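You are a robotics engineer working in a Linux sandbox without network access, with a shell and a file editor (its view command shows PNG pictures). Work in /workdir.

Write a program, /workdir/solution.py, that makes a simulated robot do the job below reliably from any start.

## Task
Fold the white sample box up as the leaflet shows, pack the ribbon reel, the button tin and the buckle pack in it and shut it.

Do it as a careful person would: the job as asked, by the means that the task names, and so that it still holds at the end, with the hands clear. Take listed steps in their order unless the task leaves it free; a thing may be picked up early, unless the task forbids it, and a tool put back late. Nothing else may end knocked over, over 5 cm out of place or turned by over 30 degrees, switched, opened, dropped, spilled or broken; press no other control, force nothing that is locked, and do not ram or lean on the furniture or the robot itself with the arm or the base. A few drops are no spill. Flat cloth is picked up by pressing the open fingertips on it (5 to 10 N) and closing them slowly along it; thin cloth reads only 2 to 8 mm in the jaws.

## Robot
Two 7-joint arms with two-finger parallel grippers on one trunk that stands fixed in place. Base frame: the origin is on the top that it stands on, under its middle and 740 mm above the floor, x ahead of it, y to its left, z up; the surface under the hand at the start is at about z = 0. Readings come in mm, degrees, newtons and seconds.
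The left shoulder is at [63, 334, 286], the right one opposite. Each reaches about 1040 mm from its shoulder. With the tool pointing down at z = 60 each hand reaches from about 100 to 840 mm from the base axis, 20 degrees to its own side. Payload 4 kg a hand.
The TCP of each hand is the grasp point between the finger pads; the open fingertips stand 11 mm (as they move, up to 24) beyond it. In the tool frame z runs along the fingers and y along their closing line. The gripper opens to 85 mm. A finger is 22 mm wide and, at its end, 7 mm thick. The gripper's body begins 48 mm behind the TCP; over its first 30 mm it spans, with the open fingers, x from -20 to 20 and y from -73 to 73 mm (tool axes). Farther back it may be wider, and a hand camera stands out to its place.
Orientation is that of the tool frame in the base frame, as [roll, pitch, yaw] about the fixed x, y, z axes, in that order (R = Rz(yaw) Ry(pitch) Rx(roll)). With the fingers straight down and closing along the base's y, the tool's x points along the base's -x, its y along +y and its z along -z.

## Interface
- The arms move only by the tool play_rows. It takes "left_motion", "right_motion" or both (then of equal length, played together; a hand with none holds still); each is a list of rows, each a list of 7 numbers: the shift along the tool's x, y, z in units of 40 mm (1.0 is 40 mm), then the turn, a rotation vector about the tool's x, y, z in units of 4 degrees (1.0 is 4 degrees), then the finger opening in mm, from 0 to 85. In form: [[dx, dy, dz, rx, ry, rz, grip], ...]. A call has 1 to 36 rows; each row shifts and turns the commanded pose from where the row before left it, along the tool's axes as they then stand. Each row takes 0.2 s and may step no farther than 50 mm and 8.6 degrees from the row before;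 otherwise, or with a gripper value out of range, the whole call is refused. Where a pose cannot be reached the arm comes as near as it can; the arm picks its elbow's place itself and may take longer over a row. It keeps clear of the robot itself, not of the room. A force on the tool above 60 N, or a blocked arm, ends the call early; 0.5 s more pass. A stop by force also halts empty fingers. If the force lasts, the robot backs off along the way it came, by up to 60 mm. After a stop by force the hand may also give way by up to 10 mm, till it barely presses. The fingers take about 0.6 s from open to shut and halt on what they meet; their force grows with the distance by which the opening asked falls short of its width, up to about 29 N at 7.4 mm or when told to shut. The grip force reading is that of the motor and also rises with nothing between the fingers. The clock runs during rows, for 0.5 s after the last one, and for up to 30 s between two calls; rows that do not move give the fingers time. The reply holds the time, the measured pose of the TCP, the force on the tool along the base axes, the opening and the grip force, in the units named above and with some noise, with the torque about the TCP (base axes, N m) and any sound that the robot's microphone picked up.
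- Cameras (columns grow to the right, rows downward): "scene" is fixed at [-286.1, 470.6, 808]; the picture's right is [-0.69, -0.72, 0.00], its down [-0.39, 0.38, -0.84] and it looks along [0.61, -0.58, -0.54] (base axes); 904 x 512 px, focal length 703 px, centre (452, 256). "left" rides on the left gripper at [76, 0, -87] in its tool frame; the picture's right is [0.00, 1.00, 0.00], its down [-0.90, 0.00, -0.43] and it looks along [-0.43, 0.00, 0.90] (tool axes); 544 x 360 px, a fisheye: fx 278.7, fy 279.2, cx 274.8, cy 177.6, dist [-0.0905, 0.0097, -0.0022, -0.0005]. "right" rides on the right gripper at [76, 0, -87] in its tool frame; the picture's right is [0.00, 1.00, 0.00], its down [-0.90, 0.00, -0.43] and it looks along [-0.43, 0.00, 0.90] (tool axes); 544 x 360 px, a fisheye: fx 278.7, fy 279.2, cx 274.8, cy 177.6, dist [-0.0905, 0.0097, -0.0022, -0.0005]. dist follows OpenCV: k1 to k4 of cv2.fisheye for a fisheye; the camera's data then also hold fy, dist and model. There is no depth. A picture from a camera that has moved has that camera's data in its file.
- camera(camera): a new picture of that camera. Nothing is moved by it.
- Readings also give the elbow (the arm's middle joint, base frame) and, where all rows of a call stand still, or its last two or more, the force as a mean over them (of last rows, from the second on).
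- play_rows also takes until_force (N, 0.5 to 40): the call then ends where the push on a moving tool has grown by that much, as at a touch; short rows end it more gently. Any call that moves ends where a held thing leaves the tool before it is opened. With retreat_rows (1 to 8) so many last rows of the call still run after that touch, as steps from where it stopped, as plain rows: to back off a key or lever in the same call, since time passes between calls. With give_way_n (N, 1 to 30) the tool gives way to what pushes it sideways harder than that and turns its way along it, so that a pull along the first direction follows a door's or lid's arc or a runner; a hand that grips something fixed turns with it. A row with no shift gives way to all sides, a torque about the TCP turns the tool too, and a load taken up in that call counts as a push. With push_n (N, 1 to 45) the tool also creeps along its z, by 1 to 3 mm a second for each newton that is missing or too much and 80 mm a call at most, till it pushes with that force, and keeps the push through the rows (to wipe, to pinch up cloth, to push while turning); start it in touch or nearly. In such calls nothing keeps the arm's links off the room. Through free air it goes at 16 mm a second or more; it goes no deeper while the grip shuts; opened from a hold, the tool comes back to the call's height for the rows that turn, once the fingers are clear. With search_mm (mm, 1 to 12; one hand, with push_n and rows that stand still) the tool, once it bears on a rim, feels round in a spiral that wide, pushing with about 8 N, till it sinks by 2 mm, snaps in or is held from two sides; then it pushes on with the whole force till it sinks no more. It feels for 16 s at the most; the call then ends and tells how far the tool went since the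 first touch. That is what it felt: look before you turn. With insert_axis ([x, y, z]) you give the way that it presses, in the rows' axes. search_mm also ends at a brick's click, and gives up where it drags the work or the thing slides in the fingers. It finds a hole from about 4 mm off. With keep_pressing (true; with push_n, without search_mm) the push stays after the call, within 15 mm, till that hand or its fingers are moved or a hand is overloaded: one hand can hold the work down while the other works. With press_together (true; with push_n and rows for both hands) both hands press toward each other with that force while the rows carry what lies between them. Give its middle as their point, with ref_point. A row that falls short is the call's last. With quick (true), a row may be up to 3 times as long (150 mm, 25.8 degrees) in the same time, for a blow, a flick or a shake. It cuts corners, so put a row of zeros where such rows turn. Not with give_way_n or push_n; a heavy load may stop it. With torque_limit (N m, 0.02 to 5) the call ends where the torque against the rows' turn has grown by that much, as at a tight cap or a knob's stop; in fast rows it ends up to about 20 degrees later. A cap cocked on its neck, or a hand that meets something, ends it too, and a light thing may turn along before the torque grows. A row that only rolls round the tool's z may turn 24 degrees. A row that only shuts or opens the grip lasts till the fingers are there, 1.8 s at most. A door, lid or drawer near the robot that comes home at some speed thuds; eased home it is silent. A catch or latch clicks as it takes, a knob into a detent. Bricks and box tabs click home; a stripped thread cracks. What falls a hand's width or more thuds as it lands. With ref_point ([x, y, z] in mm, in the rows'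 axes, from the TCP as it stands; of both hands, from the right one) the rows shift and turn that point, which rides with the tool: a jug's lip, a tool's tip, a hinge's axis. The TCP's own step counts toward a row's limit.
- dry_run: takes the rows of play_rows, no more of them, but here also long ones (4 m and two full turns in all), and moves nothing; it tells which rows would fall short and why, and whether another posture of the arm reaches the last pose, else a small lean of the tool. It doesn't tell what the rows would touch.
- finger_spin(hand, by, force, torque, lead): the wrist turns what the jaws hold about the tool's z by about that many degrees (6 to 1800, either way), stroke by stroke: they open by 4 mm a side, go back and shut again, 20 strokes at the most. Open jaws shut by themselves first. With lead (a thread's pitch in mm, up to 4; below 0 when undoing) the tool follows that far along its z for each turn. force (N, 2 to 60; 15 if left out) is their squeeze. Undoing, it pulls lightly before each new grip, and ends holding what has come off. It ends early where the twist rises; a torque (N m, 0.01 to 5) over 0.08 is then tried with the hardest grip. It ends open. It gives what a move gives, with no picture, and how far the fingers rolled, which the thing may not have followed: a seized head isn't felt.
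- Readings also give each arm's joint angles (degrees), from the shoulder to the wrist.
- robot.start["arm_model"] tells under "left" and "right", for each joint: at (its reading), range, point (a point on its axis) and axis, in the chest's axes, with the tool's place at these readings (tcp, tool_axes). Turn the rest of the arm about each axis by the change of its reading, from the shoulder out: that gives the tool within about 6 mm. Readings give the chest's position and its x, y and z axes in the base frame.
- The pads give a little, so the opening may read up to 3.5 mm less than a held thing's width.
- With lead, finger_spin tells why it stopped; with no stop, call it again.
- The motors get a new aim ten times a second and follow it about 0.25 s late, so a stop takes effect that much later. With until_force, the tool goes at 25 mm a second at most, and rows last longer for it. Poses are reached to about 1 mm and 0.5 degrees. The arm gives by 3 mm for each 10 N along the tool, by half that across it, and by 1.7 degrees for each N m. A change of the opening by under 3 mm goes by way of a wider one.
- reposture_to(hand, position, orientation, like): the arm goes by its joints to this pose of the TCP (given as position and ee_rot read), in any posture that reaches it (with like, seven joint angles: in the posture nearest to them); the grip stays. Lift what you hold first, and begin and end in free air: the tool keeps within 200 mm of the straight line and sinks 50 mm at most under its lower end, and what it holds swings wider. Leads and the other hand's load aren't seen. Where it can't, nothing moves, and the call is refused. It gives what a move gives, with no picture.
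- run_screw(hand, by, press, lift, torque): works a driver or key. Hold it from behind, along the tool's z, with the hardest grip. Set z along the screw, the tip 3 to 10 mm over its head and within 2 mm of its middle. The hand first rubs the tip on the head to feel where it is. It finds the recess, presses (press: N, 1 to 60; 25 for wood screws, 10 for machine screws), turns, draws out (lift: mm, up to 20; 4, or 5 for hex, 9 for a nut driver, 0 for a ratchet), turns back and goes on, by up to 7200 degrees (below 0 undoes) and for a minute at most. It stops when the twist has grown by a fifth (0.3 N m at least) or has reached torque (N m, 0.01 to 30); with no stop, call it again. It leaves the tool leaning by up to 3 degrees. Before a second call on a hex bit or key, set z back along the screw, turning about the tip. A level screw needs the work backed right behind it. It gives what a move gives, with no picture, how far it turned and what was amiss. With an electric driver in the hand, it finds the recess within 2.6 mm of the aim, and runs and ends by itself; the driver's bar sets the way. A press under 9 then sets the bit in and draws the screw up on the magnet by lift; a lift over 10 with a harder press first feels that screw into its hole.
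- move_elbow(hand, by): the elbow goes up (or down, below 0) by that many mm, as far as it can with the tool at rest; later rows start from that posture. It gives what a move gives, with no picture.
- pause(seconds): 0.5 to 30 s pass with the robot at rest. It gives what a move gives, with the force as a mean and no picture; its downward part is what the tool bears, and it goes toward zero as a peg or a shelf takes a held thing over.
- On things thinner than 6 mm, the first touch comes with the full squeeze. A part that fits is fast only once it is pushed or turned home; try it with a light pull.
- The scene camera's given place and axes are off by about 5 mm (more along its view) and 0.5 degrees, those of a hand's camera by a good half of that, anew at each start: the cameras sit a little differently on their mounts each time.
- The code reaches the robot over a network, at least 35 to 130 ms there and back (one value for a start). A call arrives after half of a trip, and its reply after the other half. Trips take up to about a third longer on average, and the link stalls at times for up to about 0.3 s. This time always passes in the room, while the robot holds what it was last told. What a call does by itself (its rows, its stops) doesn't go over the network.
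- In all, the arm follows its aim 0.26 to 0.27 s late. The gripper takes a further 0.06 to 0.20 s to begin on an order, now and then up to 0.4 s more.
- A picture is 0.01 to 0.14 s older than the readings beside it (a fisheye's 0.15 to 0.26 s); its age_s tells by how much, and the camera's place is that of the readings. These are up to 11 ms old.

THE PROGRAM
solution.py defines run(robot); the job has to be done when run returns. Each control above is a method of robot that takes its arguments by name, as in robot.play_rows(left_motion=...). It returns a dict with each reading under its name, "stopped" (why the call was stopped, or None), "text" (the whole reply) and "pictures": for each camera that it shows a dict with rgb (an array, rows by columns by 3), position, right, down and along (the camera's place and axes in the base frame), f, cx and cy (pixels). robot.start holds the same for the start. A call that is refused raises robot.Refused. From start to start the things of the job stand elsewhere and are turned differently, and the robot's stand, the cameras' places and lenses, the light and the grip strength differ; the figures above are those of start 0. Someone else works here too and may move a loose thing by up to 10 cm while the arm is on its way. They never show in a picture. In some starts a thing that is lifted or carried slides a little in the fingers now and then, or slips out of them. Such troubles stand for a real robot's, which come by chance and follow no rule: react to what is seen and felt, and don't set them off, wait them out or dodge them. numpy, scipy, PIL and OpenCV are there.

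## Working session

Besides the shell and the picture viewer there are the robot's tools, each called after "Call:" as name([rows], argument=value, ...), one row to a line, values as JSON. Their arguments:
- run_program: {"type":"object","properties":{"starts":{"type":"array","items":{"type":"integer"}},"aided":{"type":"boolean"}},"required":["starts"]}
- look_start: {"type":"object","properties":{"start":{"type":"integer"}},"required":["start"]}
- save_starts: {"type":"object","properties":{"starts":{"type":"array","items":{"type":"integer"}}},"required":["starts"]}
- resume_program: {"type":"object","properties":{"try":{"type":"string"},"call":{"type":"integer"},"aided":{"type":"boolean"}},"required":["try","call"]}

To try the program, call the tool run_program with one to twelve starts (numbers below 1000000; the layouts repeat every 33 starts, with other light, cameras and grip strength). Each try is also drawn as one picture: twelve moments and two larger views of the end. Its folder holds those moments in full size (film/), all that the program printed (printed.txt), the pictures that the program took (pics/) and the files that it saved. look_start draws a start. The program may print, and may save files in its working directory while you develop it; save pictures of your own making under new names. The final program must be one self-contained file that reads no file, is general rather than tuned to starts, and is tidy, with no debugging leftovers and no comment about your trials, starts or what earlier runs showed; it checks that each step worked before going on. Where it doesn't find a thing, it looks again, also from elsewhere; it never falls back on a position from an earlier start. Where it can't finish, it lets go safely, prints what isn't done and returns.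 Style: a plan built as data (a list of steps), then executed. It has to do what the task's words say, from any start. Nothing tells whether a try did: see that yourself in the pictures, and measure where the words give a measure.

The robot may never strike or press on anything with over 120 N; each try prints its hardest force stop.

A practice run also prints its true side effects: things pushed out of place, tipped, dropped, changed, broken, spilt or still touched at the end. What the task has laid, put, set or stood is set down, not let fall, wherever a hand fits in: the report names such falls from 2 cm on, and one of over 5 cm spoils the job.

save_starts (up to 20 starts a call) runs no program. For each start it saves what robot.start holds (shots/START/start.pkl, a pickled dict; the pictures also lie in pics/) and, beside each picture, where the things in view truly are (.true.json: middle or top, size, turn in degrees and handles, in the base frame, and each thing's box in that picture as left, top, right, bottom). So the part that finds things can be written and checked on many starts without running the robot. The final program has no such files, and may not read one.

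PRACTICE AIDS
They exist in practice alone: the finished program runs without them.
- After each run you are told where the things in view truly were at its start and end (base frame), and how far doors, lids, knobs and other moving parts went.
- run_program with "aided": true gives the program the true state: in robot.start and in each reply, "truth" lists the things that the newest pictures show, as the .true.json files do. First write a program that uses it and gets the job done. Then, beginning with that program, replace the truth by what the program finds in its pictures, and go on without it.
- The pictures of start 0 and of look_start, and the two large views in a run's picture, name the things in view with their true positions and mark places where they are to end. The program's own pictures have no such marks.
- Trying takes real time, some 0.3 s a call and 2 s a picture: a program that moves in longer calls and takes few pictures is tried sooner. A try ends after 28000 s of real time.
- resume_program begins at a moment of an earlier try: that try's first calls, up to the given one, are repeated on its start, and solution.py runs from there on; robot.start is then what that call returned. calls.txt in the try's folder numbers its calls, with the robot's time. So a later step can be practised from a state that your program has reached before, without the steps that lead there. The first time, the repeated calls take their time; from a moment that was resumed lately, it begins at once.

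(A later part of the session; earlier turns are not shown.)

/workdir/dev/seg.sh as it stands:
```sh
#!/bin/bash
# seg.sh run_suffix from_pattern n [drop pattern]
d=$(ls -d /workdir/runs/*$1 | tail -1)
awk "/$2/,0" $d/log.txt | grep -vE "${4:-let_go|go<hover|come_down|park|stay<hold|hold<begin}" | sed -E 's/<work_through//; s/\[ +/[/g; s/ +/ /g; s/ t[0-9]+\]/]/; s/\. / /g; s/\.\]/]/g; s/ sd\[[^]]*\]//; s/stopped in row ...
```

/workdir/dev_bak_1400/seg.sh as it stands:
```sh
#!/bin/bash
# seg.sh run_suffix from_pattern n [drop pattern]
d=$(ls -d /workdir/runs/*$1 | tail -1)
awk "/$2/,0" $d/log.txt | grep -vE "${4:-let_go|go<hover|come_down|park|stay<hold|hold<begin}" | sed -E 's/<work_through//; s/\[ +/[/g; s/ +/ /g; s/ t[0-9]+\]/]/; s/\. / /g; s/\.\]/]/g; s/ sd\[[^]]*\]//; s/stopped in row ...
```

```bash
cd /workdir; D='let_go|go<hover|come_down|park|stay<hold|hold<begin|reach<|touch<lift|begin<|raise_el|search|likeliest'; W=190 dev/seg.sh 064_start50 "== " 75 "$D"
```

```text
== fold: right side at call 15, box [266.4 -305 10.6]
 fit@19 share 0.99 n272 moved[0.1 -0 0 ] ERR[-0.5 -0 -0.3] 
 fit@29 share 0.85 n279 moved[-0.4 -1.3 0 ] ERR[-0.9 0.7 -0.3] 
 DRY every row is in reach
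 [36] lift_edge<fold R[118.6 -40.8 21.1] F[7.4 0.5 -0.1] g61 H35 | 
 [37] lift_edge<fold R[117.4 -41.5 20.9] F[10.9 -0.3 0.8] g62 H36 | 
 [38] lift_edge<fold R[116.9 -41.7 20.5] F[10.9 -0.8 1.8] g62 H37 | 
 [39] lift_edge<fold R[116.6 -41.9 20.3] F[14.1 -1.2 2.4] g62 H37 | 
 [40] lift_edge<fold R[102 -43.2 54.4] F[11.9 -3.9 3.8] g62 H36 | rs=41 box[264 -308 10]
 [41] fold R[44.5 -37 49.3] F[11.5 6.6 21.9] g38 H38 | rbe=-26 rs=147 rfe=-26
 [42] fold R[43.3 -37.1 40.5] F[9.2 10.2 17.9] g38 H38 | rbe=-73 rs=160 rfe=-73
 [43] pause<let_set R[42.5 -37.7 40.1] F[8.4 10 18.6] g38 H37 | rbe=-78 rfe=-78
 [44] let_set<fold R[86.8 -43.3 89 ] F[0.2 -0.5 0.1] g36 E4/65 H37 | rbe=-43 rs=93 rfe=-43
 favours 0.86
 fit@47 share 0.83 n235 moved[-2.5 -1.6 -0.9] ERR[-0.5 1.1 -0.3] 
== slide right [96.5 0 52 ] [263.5 -307.9 9.7]->[323.5 -7.9 9.7] (16)
 fit@54 share 0.91 n429 moved[-0.4 3.9 -0.3] ERR[-0.8 -0 -0.6] 
 [58] slide<next_step R[95.9 0.2 49.7] F[0.5 -0.3 0.2] g30 | 
 [59] close<slide R[95.9 0.2 49.8] F[-0 -0.1 0.1] g3 | rs=90
 [60] slide<next_step R[159.3 148.4 54.7] F[0.2 0.7 -0.5] g3 | box[301 -148 10]
 [61] slide<next_step R[141.2 135.7 50.5] F[-0 0.5 0.2] g3 | box[323 -7 10]
 [62] set_gap<slide R[97.6 -0.9 50.6] F[0.1 -0.2 -0.1] g30 | 
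 [63] slide<next_step R[96.9 -1 110.1] F[0.3 -0.7 -0.2] g30 | 
 fit@66 share 0.91 n416 moved[1.9 -0.9 -0 ] ERR[1.1 -0.3 -0.4] 
== fold: left side at call 66, box [324.1 -7.3 9.6]
 fit@71 share 0.87 n397 moved[-0.6 -0.5 -0 ] ERR[0.5 -0.7 -0.5] 
 fit@81 share 0.89 n291 moved[-0.3 0.1 0.1] ERR[0.2 -0.7 -0.4] 
 [88] lift_edge<fold R[-117.3 -40.4 21.2] F[-10 2 3.4] g61 H38 | 
 [89] lift_edge<fold R[-116.9 -40.4 21 ] F[-12.4 3.2 4.2] g62 H38 | 
 [90] lift_edge<fold R[-103 -42.7 53.9] F[-11.2 -0.2 4.7] g62 H37 | ls=40
 [91] fold R[-81.6 -41.4 72.9] F[-0.5 0.3 -1.4] g42 H5 STOP row 4 (right hand): the force on the tool passed its limit at 60 N (the readings are from after the | ls=78 box[328 -8 11] tilt2
 [92] fold R[-46.6 -38.9 43.7] F[-2.8 0.7 -1 ] g36 H3 | box[360 4 15]
 [93] pause<let_set R[-46.6 -39 43.8] F[-1.6 0 -0.9] g36 H2 | 
 [94] let_set<fold R[-88.2 -41.2 97.1] F[-0.2 0.3 0.1] g36 H4 | ls=47
 favours 0.94
 fit@97 share 0.21 n257 moved[2.4 -0.8 -0.5] ERR[-34.3 -12.5 -6.8] ls:92/47 lfe:-42/0 lbe:-42/0
 fit@97 share 0.25 n265 moved[1.5 -0.1 0.9] ERR[-26.6 -6.5 -6 ] ls:93/47 lfe:-42/0 lbe:-42/0
 fit@97 share 0.24 n261 moved[1.7 -1.4 0.5] ERR[-26.6 -6 -5.9] ls:93/47 lfe:-42/0 lbe:-42/0
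== tuck in: left front ear at call 97, box [323.2 -7.7 9.6]
 fit@101 share 0.18 n334 moved[2 -0.8 -0.7] ERR[-34.8 -12.4 -7 ] ls:93/47 lfe:-42/0 lbe:-42/0
 fit@101 share 0.27 n339 moved[-0.3 -1.2 -0.4] ERR[-25.1 -8.1 -6.3] ls:92/47 lfe:-42/0 lbe:-43/0
 fit@101 share 0.22 n340 moved[3.8 -2 -0.3] ERR[-28.5 -7.9 -7.2] ls:92/47 lfe:-42/0 lbe:-43/0
!! tuck_in: Trouble the box is not to be seen as it should be
 [102] release R[-150.9 -82.7 174.5] F[0.2 -0.4 0 ] g0 H4 | 
 fit@109 share 0.28 n571 moved[10.9 4.6 -0.4] ERR[-25.8 -7.1 -6.7] ls:91/47 lfe:-42/0 lbe:-46/0
 fit@109 share 0.35 n561 moved[1 -0.1 0.4] ERR[-16.6 -4.2 -4.3] ls:92/47 lfe:-43/0 lbe:-38/0 rfe:-33/-42
 fit@109 share 0.72 n565 moved[3 -2.1 -0.2] ERR[0.2 -0.7 -0.5] ls:93/47 lfe:-41/0 lbe:-36/0
== tuck in: left back ear at call 109, box [360.2 3.3 15.5]
 fit@114 share 0.76 n504 moved[-0.3 0.7 0.2] ERR[-0.1 0 -0.4] ls:92/47 lfe:-44/0 lbe:-37/0
 fit@124 share 0.76 n319 moved[0.5 -0.7 -0.1] ERR[0.4 -0.7 -0.5] ls:95/47 lfe:-40/0 lbe:-38/0
 [127] tuck_in L[-62.4 59.5 42 ] F[0.9 0 -1.3] g0 H38 | lbe=132 ls=44
 [128] pause<tuck_in L[-62.4 59.4 42 ] F[0.4 0.4 0.2] g0 H38 | 
 [129] tuck_in L[-61.9 113.7 92.4] F[0.9 -1.4 0 ] g0 H39 | lbe=76 ls=41
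 favours -0.61
!! tuck_in: Trouble the left back ear has not stayed where it should
 [133] release L[-63 113.3 109.9] F[-0.3 -0.2 0.3] g0 H38 | 
 fit@140 share 0.69 n498 moved[-0.7 -0.3 -0.1] ERR[-0.3 -1 -0.6] ls:92/41 lfe:-41/0 lbe:-39/76
 fit@140 share 0.70 n496 moved[-0.8 -0.2 -0.1] ERR[-0.2 -1 -0.5] ls:93/41 lfe:-35/0 lbe:-39/76
 fit@140 share 0.70 n493 moved[-1.6 -2.2 -0.7] ERR[-0.1 -0.9 -0.5] ls:93/41 lfe:-36/0 lbe:-39/76
== tuck in: right front ear at call 140, box [359.7 3 15.4]
 fit@144 share 0.65 n475 moved[0.4 0.2 0.1] ERR[0.1 -0.8 -0.5] ls:92/41 lfe:-43/0 lbe:-39/76
 fit@144 share 0.66 n476 moved[-0.2 -0.5 0 ] ERR[0.1 -0.8 -0.5] ls:92/41 lfe:-43/0 lbe:-39/76
 fit@144 share 0.20 n489 moved[1.7 1.3 0.9] ERR[-28.6 -6.7 -7.3] ls:91/41 lfe:-42/0 lbe:-41/76 rfe:-49/-42
 fit@153 share 0.80 n352 moved[-0.2 -0.3 0.1] ERR[-0.1 -1.1 -0.4] ls:92/41 lfe:-42/0 lbe:-40/76
 [156] tuck_in R[62.5 -57.6 41 ] F[-0.1 -0.3 0.8] g0 H38 | rs=88 rfe=145
 [157] pause<tuck_in R[63.7 -58.1 41.2] F[-0.4 -0.4 -0.1] g0 H38 | rs=86
 [158] tuck_in R[62 -114.4 89.4] F[1 0 0.1] g0 H37 | rs=89 rfe=82
 favours 0.00
 fit@161 share 0.69 n208 moved[0.6 -0.1 -0.1] ERR[0.5 -1.2 -0.5] ls:93/41 lfe:-36/0 lbe:-40/76
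 fit@161 share 0.69 n208 moved[-1 -0.3 -0.5] ERR[0.5 -1.2 -0.5] ls:93/41 lfe:-36/0 lbe:-40/76
 fit@161 share 0.69 n208 moved[-0.9 0.2 -0.4] ERR[0.5 -1.2 -0.5] ls:93/41 lfe:-36/0 lbe:-40/76
== tuck in: right back ear at call 161, box [360.5 2.8 15.5]
 fit@169 share 0.69 n516 moved[-1.3 1.4 -0 ] ERR[0.2 0.2 -0.5] ls:93/41 lfe:-38/0 lbe:-42/76
 fit@169 share 0.69 n514 moved[-0.1 0.5 0.1] ERR[0.2 0.3 -0.5] ls:93/41 lfe:-38/0 lbe:-42/76
 fit@169 share 0.68 n516 moved[1.6 1.4 -0 ] ERR[0.1 0.3 -0.5] ls:93/41 lfe:-38/0 lbe:-42/76
```

```bash
cd /workdir; ls; ls dev; wc dev/a_core.py dev/d_sight.py dev/b_ways.py dev/e_plan.py dev/f_job.py dev/z_dev.py; cat dev/mk.sh; cat dev/seg.sh
```

```text
dev
dev_bak_0810
dev_bak_1400
dev_old
pics
runs
shots
solution.py
start0
tmp
a_core.py
arms.pkl
b_ways.py
c_job.py
d_sight.py
e1.py
e2.py
e3.py
e4.py
e_plan.py
ed.py
f_job.py
kin.py
last.sh
layouts.py
lg.sh
lib0.py
lib1.py
mk.sh
off.py
seg.sh
stages.py
states.py
u_wings.py
vis.py
x1.py
x2.py
x3.py
x4.py
x5.py
x6.py
x7.py
x8.py
y1.py
y2.py
y3.py
y4.py
y5.py
y6.py
y7.py
y8.py
y9.py
z_dev.py
   529   2893  22585 dev/a_core.py
   375   2544  20801 dev/d_sight.py
   227   1877  12092 dev/b_ways.py
   249   1752  13183 dev/e_plan.py
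   582   3007  27252 dev/f_job.py
   150    979   9177 dev/z_dev.py
  2112  13052 105090 total
#!/bin/bash
# usage: mk.sh final | mk.sh [extra.py] [run_suffix@call ...]
cd /workdir
cat dev/a_core.py dev/d_sight.py dev/b_ways.py dev/e_plan.py dev/f_job.py > solution.py
if [ "$1" != final ]; then { cat dev/z_dev.py; echo; python3 dev/states.py "$@"; } >> solution.py; fi
python3 -c "import ast;ast.parse(open('solution.py').read())" && (python3 -m pyflakes solution.py 2>/dev/null | head); wc -c solution.py
#!/bin/bash
# seg.sh run_suffix from_pattern n [drop pattern]
d=$(ls -d /workdir/runs/*$1 | tail -1)
awk "/$2/,0" $d/log.txt | grep -vE "${4:-let_go|go<hover|come_down|park|stay<hold|hold<begin}" | sed -E 's/<work_through//; s/\[ +/[/g; s/ +/ /g; s/ t[0-9]+\]/]/; s/\. / /g; s/\.\]/]/g; s/ sd\[[^]]*\]//; s/stopped in row/row/; s/; the commanded pose.*one//' | cut -c1-${W:-170} | head -${3:-40}
```

```bash
cd /workdir; cat dev/a_core.py
```

```text
"""Folds the white sample box, packs the three trimmings in it and shuts it.

Lengths are in mm, angles in degrees, forces in N.  The box frame has its origin on the table
under the middle of the box's floor, y toward the lid and z up.
"""
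import re
import time
from itertools import product

import cv2
import numpy as np
from scipy import ndimage, sparse
from scipy.sparse.csgraph import dijkstra
from scipy.spatial import cKDTree
from scipy.spatial.distance import cdist
from scipy.spatial.transform import Rotation

X, Y, Z = np.eye(3)
HANDS = ("left", "right")


class Trouble(Exception):
    """A step did not come out as it should."""


# ---------------------------------------------------------------- geometry

def vec(*values):
    return np.array(values, float)


def unit(v):
    return v / np.linalg.norm(v, axis=-1, keepdims=True)


def sin(a):
    return np.sin(np.radians(a))


def cos(a):
    return np.cos(np.radians(a))


def bearing(v):
    return np.degrees(np.arctan2(v[..., 1], v[..., 0]))


def heading(a):
    return np.stack([cos(a), sin(a), np.zeros_like(a, dtype=float)], -1)


def wrap(a):
    return (a + 180) % 360 - 180


def turn(rotvec):
    return Rotation.from_rotvec(rotvec, degrees=True).as_matrix()


def spin(a):
    return turn(np.multiply.outer(a, Z))


def angle_between(R0, R1):
    return np.degrees(Rotation.from_matrix(R0.T @ R1).magnitude())


def downward(yaw, lean=np.zeros(3)):
    """A tool that points down with its x toward yaw; the wrist then leans by the level vector lean."""
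    return turn(np.cross(Z, lean)) @ spin(yaw) @ np.diag([1.0, -1.0, -1.0])


def place(pose, points):
    """Points of a frame that lies on the table at pose = (x, y, yaw), in the base frame."""
    return points @ spin(pose[2]).T + vec(pose[0], pose[1], 0)


def place_each(poses, points):
    return points @ spin(poses[:, 2]).transpose(0, 2, 1) + poses[:, None] * vec(1, 1, 0)


def unplace(pose, points):
    return (points - vec(pose[0], pose[1], 0)) @ spin(pose[2])


def segment_distance(points, a, b):
    d = points - a
    t = np.clip(d @ (b - a) / ((b - a) @ (b - a)), 0, 1)
    return np.linalg.norm(d - t[..., None] * (b - a), axis=-1)


def along(a, b, step):
    return np.linspace(a, b, max(2, int(np.ceil(np.linalg.norm(np.subtract(b, a)) / step)) + 1))


def inside(polygon, points):
    """Whether the points lie in a convex polygon."""
    edges = np.roll(polygon, -1, 0) - polygon
    d = points[..., None, :2] - polygon
    side = edges[:, 0] * d[..., 1] - edges[:, 1] * d[..., 0]
    return (side >= 0).all(-1) | (side <= 0).all(-1)


def both_sides(*right_half):
    return [*right_half, *[(-x, y) for x, y in right_half[::-1]]]


def oblong(width, length):
    return np.array(both_sides((width / 2, -length / 2), (width / 2, length / 2)))


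def oblong_distance(outline, points):
    beyond = abs(points[..., :2]) - outline.max(0)
    return np.linalg.norm(np.maximum(beyond, 0), axis=-1) + np.minimum(beyond.max(-1), 0)


def disc(width):
    return width / 2 * heading(np.arange(0, 360, 15))[:, :2]


# ---------------------------------------------------------------- the box

CARD = 3.0
HALF_W, HALF_D, WALL = 96.5, 86.6, 51.0
EAR_Y, LID_HALF_W, LID_Y, FLAP_Y = 83.2, 92.1, 137.6, 300.5
TOP_Y, INNER_Y, INNER_END = -137.6, -144.4, -192.3


def blank_panels():
    """name: (parent, point of the crease, direction from the crease into the panel, outline), as cut."""
    panels = {
        "floor": (None, None, None, both_sides((HALF_W, -HALF_D), (HALF_W, HALF_D))),
        "front": ("floor", -HALF_D * Y, -Y, both_sides((HALF_W, TOP_Y), (HALF_W, -HALF_D))),
        "top": ("front", TOP_Y * Y, -Y, both_sides((92.5, INNER_Y), (92.5, TOP_Y))),
        "inner": ("top", INNER_Y * Y, -Y, both_sides((90, INNER_END), (93.8, INNER_Y))),
        "back": ("floor", HALF_D * Y, Y, both_sides((95, HALF_D), (95, LID_Y))),
        "lid": ("back", LID_Y * Y, Y, both_sides((LID_HALF_W, LID_Y), (LID_HALF_W, FLAP_Y))),
        "flap": ("lid", FLAP_Y * Y, Y, both_sides((88, FLAP_Y), (75.5, 343.3))),
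    }
    for s, hand in ((-1, "left"), (1, "right")):
        def mirrored(*points, ys=1):
            return [(s * x, ys * y) for x, y in points]
        panels[hand + " side"] = ("floor", s * HALF_W * X, s * X,
                                  mirrored((HALF_W, -EAR_Y), (147.3, -EAR_Y), (147.3, EAR_Y), (HALF_W, EAR_Y)))
        panels[hand + " wing"] = ("lid", s * LID_HALF_W * X + 231 * Y, s * X,
                                  mirrored((LID_HALF_W, 142), (103, 147), (118, 163), (128, 180), (134.7, 193),
                                           (134.7, 277.5), (LID_HALF_W, 295)))
        for ys, end in ((-1, "front"), (1, "back")):
            panels[f"{hand} {end} ear"] = (hand + " side", ys * EAR_Y * Y, ys * Y,
                                           mirrored((98.5, EAR_Y), (145.4, EAR_Y), (145.4, 123), (135.7, 141.3),
                                                    (98.5, 141.3), ys=ys))
    return {name: (*p[:3], np.array(p[3], float)) for name, p in panels.items()}


PANELS = blank_panels()


def panel_frames(angles):
    """For each panel, (R, t) that takes its flat points to the box frame with the creases at these angles."""
    frames = {"floor": (np.eye(3), np.zeros(3))}
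    for name, (parent, point, outward, _) in PANELS.items():
        if parent:
            R0, t0 = frames[parent]
            R = turn(np.cross(outward, Z) * angles.get(name, 0))
            pivot = point + CARD / 2 * Z
            frames[name] = (R0 @ R, R0 @ (pivot - R @ pivot) + t0)
    return frames


def panel_samples(outline, step=12):
    rim = np.vstack([along(a, b, step) for a, b in zip(outline, np.roll(outline, -1, 0))])
    lo, hi = outline.min(0), outline.max(0)
    grid = np.mgrid[lo[0]:hi[0]:step, lo[1]:hi[1]:step].reshape(2, -1).T
    flat = np.vstack([rim, grid[inside(outline, grid)]])
    return np.c_[flat, np.full(len(flat), CARD / 2)]


SAMPLES = {name: panel_samples(panel[3]) for name, panel in PANELS.items()}
BORDERS = {name: np.vstack([along([*a, CARD / 2], [*b, CARD / 2], 25)[1:] for a, b in zip(outline, np.roll(outline, -1, 0))])
           for name, (*_, outline) in PANELS.items()}


def card_points(angles, samples=SAMPLES):
    """Points all over the card, or along the panels' borders, in the box frame."""
    return np.vstack([samples[name] @ R.T + t for name, (R, t) in panel_frames(angles).items()])


# ---------------------------------------------------------------- the robot's shape and reach

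UPPER_ARM, FOREARM, WRIST_TO_TCP = 420.8, 314.3, 309.5
SHOULDER = {"left": vec(60, 330, 285.7), "right": vec(60, -330, 285.7)}
POLE = [(vec(0, 0, 0), vec(0, 0, 40), 52), (vec(-80, 0, 105), vec(52, 0, 105), 34),
        (vec(0, 0, 110), vec(-250, 0, 1060), 32)]
FEET = [(s * vec(1, 1, 0), s + 10 * Z, 50) for s in SHOULDER.values()]
FIXED_BALLS = np.array([(*p, r) for a, b, r in POLE + FEET for p in along(a, b, r)])
FINGER_BALLS = 4


def other(hand):
    return HANDS[1 - HANDS.index(hand)]


def tip_length(gap):
    """How far the fingertips stand beyond the TCP."""
    return np.interp(gap, (0, 20, 40, 60, 85), (24, 24.2, 22.8, 18.8, 11.2))


def hand_balls(gap):
    """Balls (x, y, z, radius) that cover a hand, in the tool frame; the fingers' come first."""
    tip, y = tip_length(gap), gap / 2
    pairs = [(0, y + 3, tip - 10, 11), (0, y + 5, tip - 28, 12), (0, y + 12, tip - 48, 17),
             (0, 28 + 0.7 * y, tip - 68, 19), (0, 44 + 0.25 * y, -64 - 0.25 * y, 20), (0, 18, -74, 26),
             (56, 28, -152, 25)]
    singles = [(0, 0, -112, 41), (-42, 0, -102, 22), (80, 0, -100, 23), (52, 0, -112, 14),
               (0, 0, -150, 39), (0, 0, -190, 39), (0, 0, -230, 39), (0, 0, -268, 42), (0, 0, -WRIST_TO_TCP, 50)]
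    return np.array([(x, s * y, z, r) for x, y, z, r in pairs for s in (1, -1)] + singles)


def hand_centres(P, R, gap):
    """Centres (n, balls, 3) of a hand's balls at n poses."""
    gaps = np.broadcast_to(gap, len(P))
    kinds, index = np.unique(gaps, return_inverse=True)
    local = np.array([hand_balls(g)[:, :3] for g in kinds])[index]
    return P[:, None] + local @ R.transpose(0, 2, 1)


HAND_RADII = hand_balls(0)[:, 3]
FOREARM_AT, UPPER_AT = vec(0.17, 0.34, 0.5, 0.67, 0.84, 1.0), vec(0.15, 0.3, 0.45, 0.6, 0.75, 0.88)
ARM_RADII = np.r_[HAND_RADII, 44, 44, 46, 48, 50, 58, np.full(6, 52)]


def arm_centres(hand, centres, elbow):
    """Adds the balls of the forearm and the upper arm to those of a hand."""
    wrist, shoulder = centres[:, -1], SHOULDER[hand]
    return np.concatenate([centres, wrist[:, None] + FOREARM_AT[:, None] * (elbow - wrist)[:, None],
                           shoulder + UPPER_AT[:, None] * (elbow - shoulder)[:, None]], 1)


def posture(hand, P, R):
    """The elbow-up posture at n poses: the room left to the joints' ends (as mm), the elbow, the last joint."""
    axis = R[:, :, 2]
    reach = P - WRIST_TO_TCP * axis - SHOULDER[hand]
    d = np.linalg.norm(reach, axis=1)
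    toward = reach / d[:, None]
    hinge = unit(np.cross(Z, toward))
    first = np.clip((UPPER_ARM ** 2 - FOREARM ** 2 + d ** 2) / (2 * d), 0, UPPER_ARM)
    upper = first[:, None] * toward + np.sqrt(UPPER_ARM ** 2 - first ** 2)[:, None] * np.cross(toward, hinge)
    forearm = unit(reach - upper)
    bend = np.degrees(np.arccos(np.clip((forearm * axis).sum(1), -1, 1)))
    wrist_hinge = np.cross(forearm, axis)
    wrist_hinge = unit(wrist_hinge * np.sign((wrist_hinge * hinge).sum(1))[:, None] + 0.1 * hinge)
    roll = np.degrees(np.arctan2((wrist_hinge * R[:, :, 0]).sum(1), -(wrist_hinge * R[:, :, 1]).sum(1)))
    room = np.min([722 - d, d - 246, 3 * (115 - bend), 1.5 * (170 - abs(roll)), 2 * (170 - abs(bearing(reach))),
                   np.hypot(reach[:, 0], reach[:, 1]) - 120], 0)
    return room, SHOULDER[hand] + upper, roll


def arm_balls(hand, poses):
    """Centres of the whole arm's balls at poses (p, R, gap)."""
    P, R, gaps = (np.array(column) for column in zip(*poses))
    return arm_centres(hand, hand_centres(P, R, gaps), posture(hand, P, R)[1])


def to_chart(hand, P, R):
    """Poses as (bearing, radius and height of the wrist, lean out and across, roll): straight lines
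    in these terms keep the tool pointing down and never wind the wrist past its end."""
    wrist = P - WRIST_TO_TCP * R[:, :, 2] - SHOULDER[hand] * vec(1, 1, 0)
    azimuth = bearing(wrist)
    local = spin(-azimuth) @ R
    up = -local[:, :, 2]
    lean = np.degrees(np.arccos(np.clip(up[:, 2], -1, 1)))[:, None] * heading(bearing(up))
    roll = bearing((turn(-np.cross(Z, lean)) @ local)[:, :, 0])
    return np.c_[azimuth, np.hypot(wrist[:, 0], wrist[:, 1]), wrist[:, 2], lean[:, :2], roll]


def from_chart(hand, C):
    R = spin(C[:, 0]) @ downward(C[:, 5], np.c_[C[:, 3:5], np.zeros(len(C))])
    wrist = SHOULDER[hand] * vec(1, 1, 0) + C[:, 1:2] * heading(C[:, 0]) + C[:, 2:3] * Z
    return wrist + WRIST_TO_TCP * R[:, :, 2], R


CHART_SCALE = vec(8, 1, 1, 5.5, 5.5, 3)


TABLE, BOARD, BOARD_HEIGHT = oblong(1500, 800), oblong(100, 280), 9.0
LEAFLET_W, LEAFLET_TOP, LEAFLET_HEEL = 420, vec(0, 135, 265), vec(0, 193, 0)
THING_HEIGHT, CLUTTER_HEIGHT = 18.5, 110.0


class Room:
    """Distances to what the arms and the box must keep clear of.  The wall is behind the table's +y edge."""

    STEP, CORNER, CELLS = 12.0, vec(-840, -1200, 0), (166, 201, 76)

    def __init__(self, table, leaflet, board, clutter):
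        self.table, self.board = table, board
        grid = np.moveaxis(np.indices(self.CELLS), 0, -1) * self.STEP + self.CORNER
        ground, z = grid[:, :, :1], grid[:1, :1, :, 2]
        wall = TABLE[:, 1].max() + 5 - unplace(table, ground)[..., 1]
        low = [(oblong_distance(BOARD, unplace(board, ground)), BOARD_HEIGHT + THING_HEIGHT),
               (cKDTree(clutter).query(ground)[0] - 10, CLUTTER_HEIGHT)]
        q = unplace(leaflet, grid)
        aside = np.maximum(abs(q[..., 0]) - LEAFLET_W / 2, 0)
        q[..., 0] = 0
        tent = np.hypot(aside, np.min([segment_distance(q, np.zeros(3), end) for end in (LEAFLET_TOP, LEAFLET_HEEL)], 0)) - 5
        self.plan = np.min([wall, tent[:, :, :1], *(d for d, _ in low)], 0)[..., 0]
        self.space = np.minimum(tent, wall)
        for d, height in low:
            self.space = np.minimum(self.space, np.hypot(np.maximum(d, 0), np.maximum(z - height, 0)))
        for a, b, r in POLE + FEET:
            self.space = np.minimum(self.space, segment_distance(grid, a, b) - r)

    def look_up(self, field, points):
        cells = np.moveaxis((points - self.CORNER) / self.STEP, -1, 0)[:field.ndim]
        return ndimage.map_coordinates(field, cells, order=1, mode="nearest")

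    def clearance(self, centres, skip=0):
        """Of whole arms (n, balls, 3), but for their first balls and the root of the upper arm."""
        keep = np.r_[skip:len(ARM_RADII) - len(UPPER_AT), -3, -2, -1]
        return (self.look_up(self.space, centres[:, keep]) - ARM_RADII[keep]).min(1)

    def card_clearance(self, poses, card):
        """Of points of the box at many poses.  Flat card passes under the robot's feet."""
        flat = card[:, 2] < CARD + 2
        return np.hstack([self.look_up(self.plan, place_each(poses, card[flat])),
                          self.look_up(self.space, place_each(poses, card[~flat]))]).min(1)

    def on_table(self, points):
        """How far the points lie within the table's edges."""
        return -oblong_distance(TABLE, unplace(self.table, points))


def ball_gap(a, radii_a, b, radii_b):
    """Least gap of each of n sets of balls a (n, k, 3) to all the balls b (..., m, 3)."""
    b = b.reshape(-1, 3)
    d = cdist(a.reshape(-1, 3), b) - np.resize(radii_b, len(b))
    return (d.min(1).reshape(a.shape[:2]) - radii_a).min(1)


def connect(start, goal, advance, sample):
    """A path between two points, found by growing a tree from each; or None.
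    advance(a, b) tells how far one gets from a straight toward b."""
    trees = [[start]], [[goal]]
    for i in range(800):
        aim, branches = sample(), {}
        for side in (i % 2, 1 - i % 2):
            near = min(trees[side], key=lambda branch: np.linalg.norm(branch[-1] - aim))
            aim = advance(near[-1], aim)
            branches[side] = near + [aim]
            trees[side].append(branches[side])
        if branches[0][-1] is branches[1][-1]:
            break
    else:
        return None
    points = branches[0] + branches[1][-2::-1]
    points = [point for a, b in zip(points, points[1:]) for point in along(a, b, 120)[1:]]
    path = [start]
    while points:
        far = next((k for k in range(len(points) - 1, 0, -1) if advance(path[-1], points[k]) is points[k]), 0)
        path, points = path + [points[far]], points[far + 1:]
    return path


# ---------------------------------------------------------------- moving the arms

class Arms:
    """The robot's controls, in terms of poses in the base frame."""

    def __init__(self, robot):
        self.robot = robot
        self.reply = robot.start
        self.gap = {hand: 85.0 for hand in HANDS}
        self.carried, self.clicks = None, 0
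        self.random = np.random.default_rng(0)

    def call(self, control, **arguments):
        self.reply = getattr(self.robot, control)(**arguments)
        self.clicks += str(self.reply.get("heard")).count("click")

    def pose(self, hand):
        return (vec(*self.reply[hand + "_position"]),
                Rotation.from_euler("xyz", self.reply[hand + "_ee_rot"], degrees=True).as_matrix())

    def force(self, hand):
        return vec(*self.reply[hand + "_contact_force"])

    def chart(self, hand):
        return to_chart(hand, *(part[None] for part in self.pose(hand)))[0]

    def centres(self, hand):
        p, R = self.pose(hand)
        return arm_centres(hand, hand_centres(p[None], R[None], self.gap[hand]), vec(*self.reply[hand + "_elbow"])[None])

    def rows(self, hand, poses, step, twist):
        """The rows that lead through the poses, each with the pose that it ends at."""
        p, R = self.pose(hand)
        rows = []
        for p1, R1, *gap in poses:
            self.gap[hand] = float(gap[0]) if gap else self.gap[hand]
            rotvec = Rotation.from_matrix(R.T @ R1).as_rotvec(degrees=True)
            n = int(np.ceil(max(np.linalg.norm(p1 - p) / step, np.linalg.norm(rotvec) / twist, 1)))
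            shift = (p1 - p) / n
            for _ in range(n):
                row = [*(R.T @ shift / 40).tolist(), *(rotvec / n / 4).tolist(), self.gap[hand]]
                p, R = p + shift, R @ turn(rotvec / n)
                rows.append((row, (p, R, self.gap[hand])))
        return rows

    def play(self, hand, poses, step=48, twist=8.4, push=None, **options):
        """Moves through poses (p, R) or (p, R, gap); push is a force (base frame) to keep up meanwhile.
        Returns whether a stop ended the move.  Card that slides off an empty hand doesn't stop it."""
        while poses:
            if push is not None:
                options.update(push_n=float(np.linalg.norm(push)), insert_axis=unit(push @ self.pose(hand)[1]).tolist())
            rows, ends = zip(*self.rows(hand, poses, step, twist))
            self.call("play_rows", **{hand + "_motion": list(rows[:36])}, **options)
            stop, done = self.reply["stopped"], 36
            if stop:
                if "left the tool" not in stop or self.carried:
                    return True
                done = max(1, int(re.search(r"row (\d+)", stop)[1]) - 1)
            poses = ends[done:]
        return False

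    def can_follow(self, hand, poses):
        """Asks the robot, with nothing moving, whether the hand gets to all these poses."""
        gap = self.gap[hand]
        rows = [row for row, _ in self.rows(hand, poses[::-1 - len(poses) // 36][::-1], 1000, 180)]
        self.gap[hand] = gap
        text = self.robot.dry_run(**{hand + "_motion": rows})["text"]
        return all(float(by) < 3 for by in re.findall(r"short by ([\d.]+) mm", text))

    def reach(self, hand, p, R, within=0.8):
        """Goes straight to a pose and takes out the error that a long move leaves."""
        for _ in range(3):
            if np.linalg.norm(self.pose(hand)[0] - p) < within and angle_between(self.pose(hand)[1], R) < 1:
                return
            self.play(hand, [(p, R)])
        if np.linalg.norm(self.pose(hand)[0] - p) > within + 3:
            raise Trouble(f"the {hand} hand does not reach its pose")

    def raise_elbow(self, hand):
        """Brings the elbow back to where the plans take it to be."""
        highest = posture(hand, *(part[None] for part in self.pose(hand)))[1][0]
        if np.linalg.norm(highest - self.reply[hand + "_elbow"]) > 60:
            self.call("move_elbow", hand=hand, by=400)

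    def shift(self, hand, by, **options):
        p, R = self.pose(hand)
        return self.play(hand, [(p + by, R)], **options)

    def touch(self, hand, by, force=2.5):
        return self.shift(hand, by, step=5, until_force=force)

    def stay(self, hand, rows, **options):
        return self.play(hand, [self.pose(hand)] * rows, **options)

    def set_gap(self, hand, gap):
        if gap != self.gap[hand]:
            self.gap[hand] = float(gap)
            self.call("play_rows", **{hand + "_motion": [[0, 0, 0, 0, 0, 0, float(gap)]]})

    def close(self, hand):
        """Shuts the fingers and gives the width of what is between them."""
        self.gap[hand] = 0.0
        self.call("play_rows", **{hand + "_motion": [[0, 0, 0, 0, 0, 0, 0]]})
        return self.reply[hand + "_finger_gap"]

    def pause(self, hand, seconds):
        """Gives the mean force on a hand meanwhile."""
        self.call("pause", seconds=seconds)
        return vec(*self.reply[hand + "_mean force"])

    def picture(self, camera):
        return self.robot.camera(camera=camera)["pictures"][camera]

    def balls(self):
        """Balls (x, y, z, radius) that cover the whole robot."""
        return np.vstack([FIXED_BALLS, *(np.c_[self.centres(hand)[0], ARM_RADII] for hand in HANDS)])

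    def route(self, hand, p, R, gap, room, card, margin=22):
        """Poses that lead the hand to (p, R), clear of the room, the card and the other arm; or None."""
        others, tree = self.centres(other(hand)), cKDTree(card)
        widest = max(gap, self.gap[hand])

        def clearance(C):
            P, Rs = from_chart(hand, C)
            joints, elbow, _ = posture(hand, P, Rs)
            hands = [hand_centres(P, Rs, g) for g in {gap, widest}]
            arm = arm_centres(hand, hands[0], elbow)
            return np.min([joints + margin, room.clearance(arm), ball_gap(arm, ARM_RADII, others, ARM_RADII) - 5]
                          + [(np.minimum(tree.query(h)[0], h[..., 2]) - HAND_RADII).min(1) for h in hands], 0)

        here = self.pose(hand)
        ends = to_chart(hand, np.array([here[0], p]), np.array([here[1], R])) * CHART_SCALE
        at_ends = np.minimum(clearance(ends / CHART_SCALE), margin) - 3

        def advance(a, b):
            C = along(a, b, 16)
            blocked = clearance(C / CHART_SCALE) < np.minimum((at_ends + 0.15 * cdist(C, ends)).min(1), margin)
            return C[max(blocked.argmax() - 2, 0)] if blocked.any() else b

        def sample():
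            if self.random.random() < 0.5:
                return ends[self.random.integers(2)] + self.random.normal(size=6) * 90 + 100 * np.eye(6)[2]
            return self.random.uniform((-160, 150, 380, -15, -15, -150), (160, 660, 900, 15, 15, 150)) * CHART_SCALE

        for rise in (0, 40, 90, 160, 250, 330):
            lifted = ends.copy()
            lifted[:, 2] = np.maximum(ends[:, 2], ends[:, 2].min() + rise)
            path = [ends[0], *lifted, ends[1]] if rise else list(ends)
            if all(advance(a, b) is b for a, b in zip(path, path[1:])):
                break
        else:
            path = connect(*ends, advance, sample) if at_ends[1] > -15 else None
        return path and self.thin_out(hand, np.array(path) / CHART_SCALE)

    @staticmethod
    def thin_out(hand, path):
        """Poses along a path of the chart, each as far from the last as one row goes."""
        poses = []
        for a, b in zip(path, path[1:]):
            P, R = from_chart(hand, along(a * CHART_SCALE, b * CHART_SCALE, 4) / CHART_SCALE)
            last = 0
            for i in range(1, len(P)):
                if i == len(P) - 1 or np.linalg.norm(P[i + 1] - P[last]) > 47 or angle_between(R[last], R[i + 1]) > 8.2:
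                    poses.append((P[i], R[i]))
                    last = i
        return poses
```

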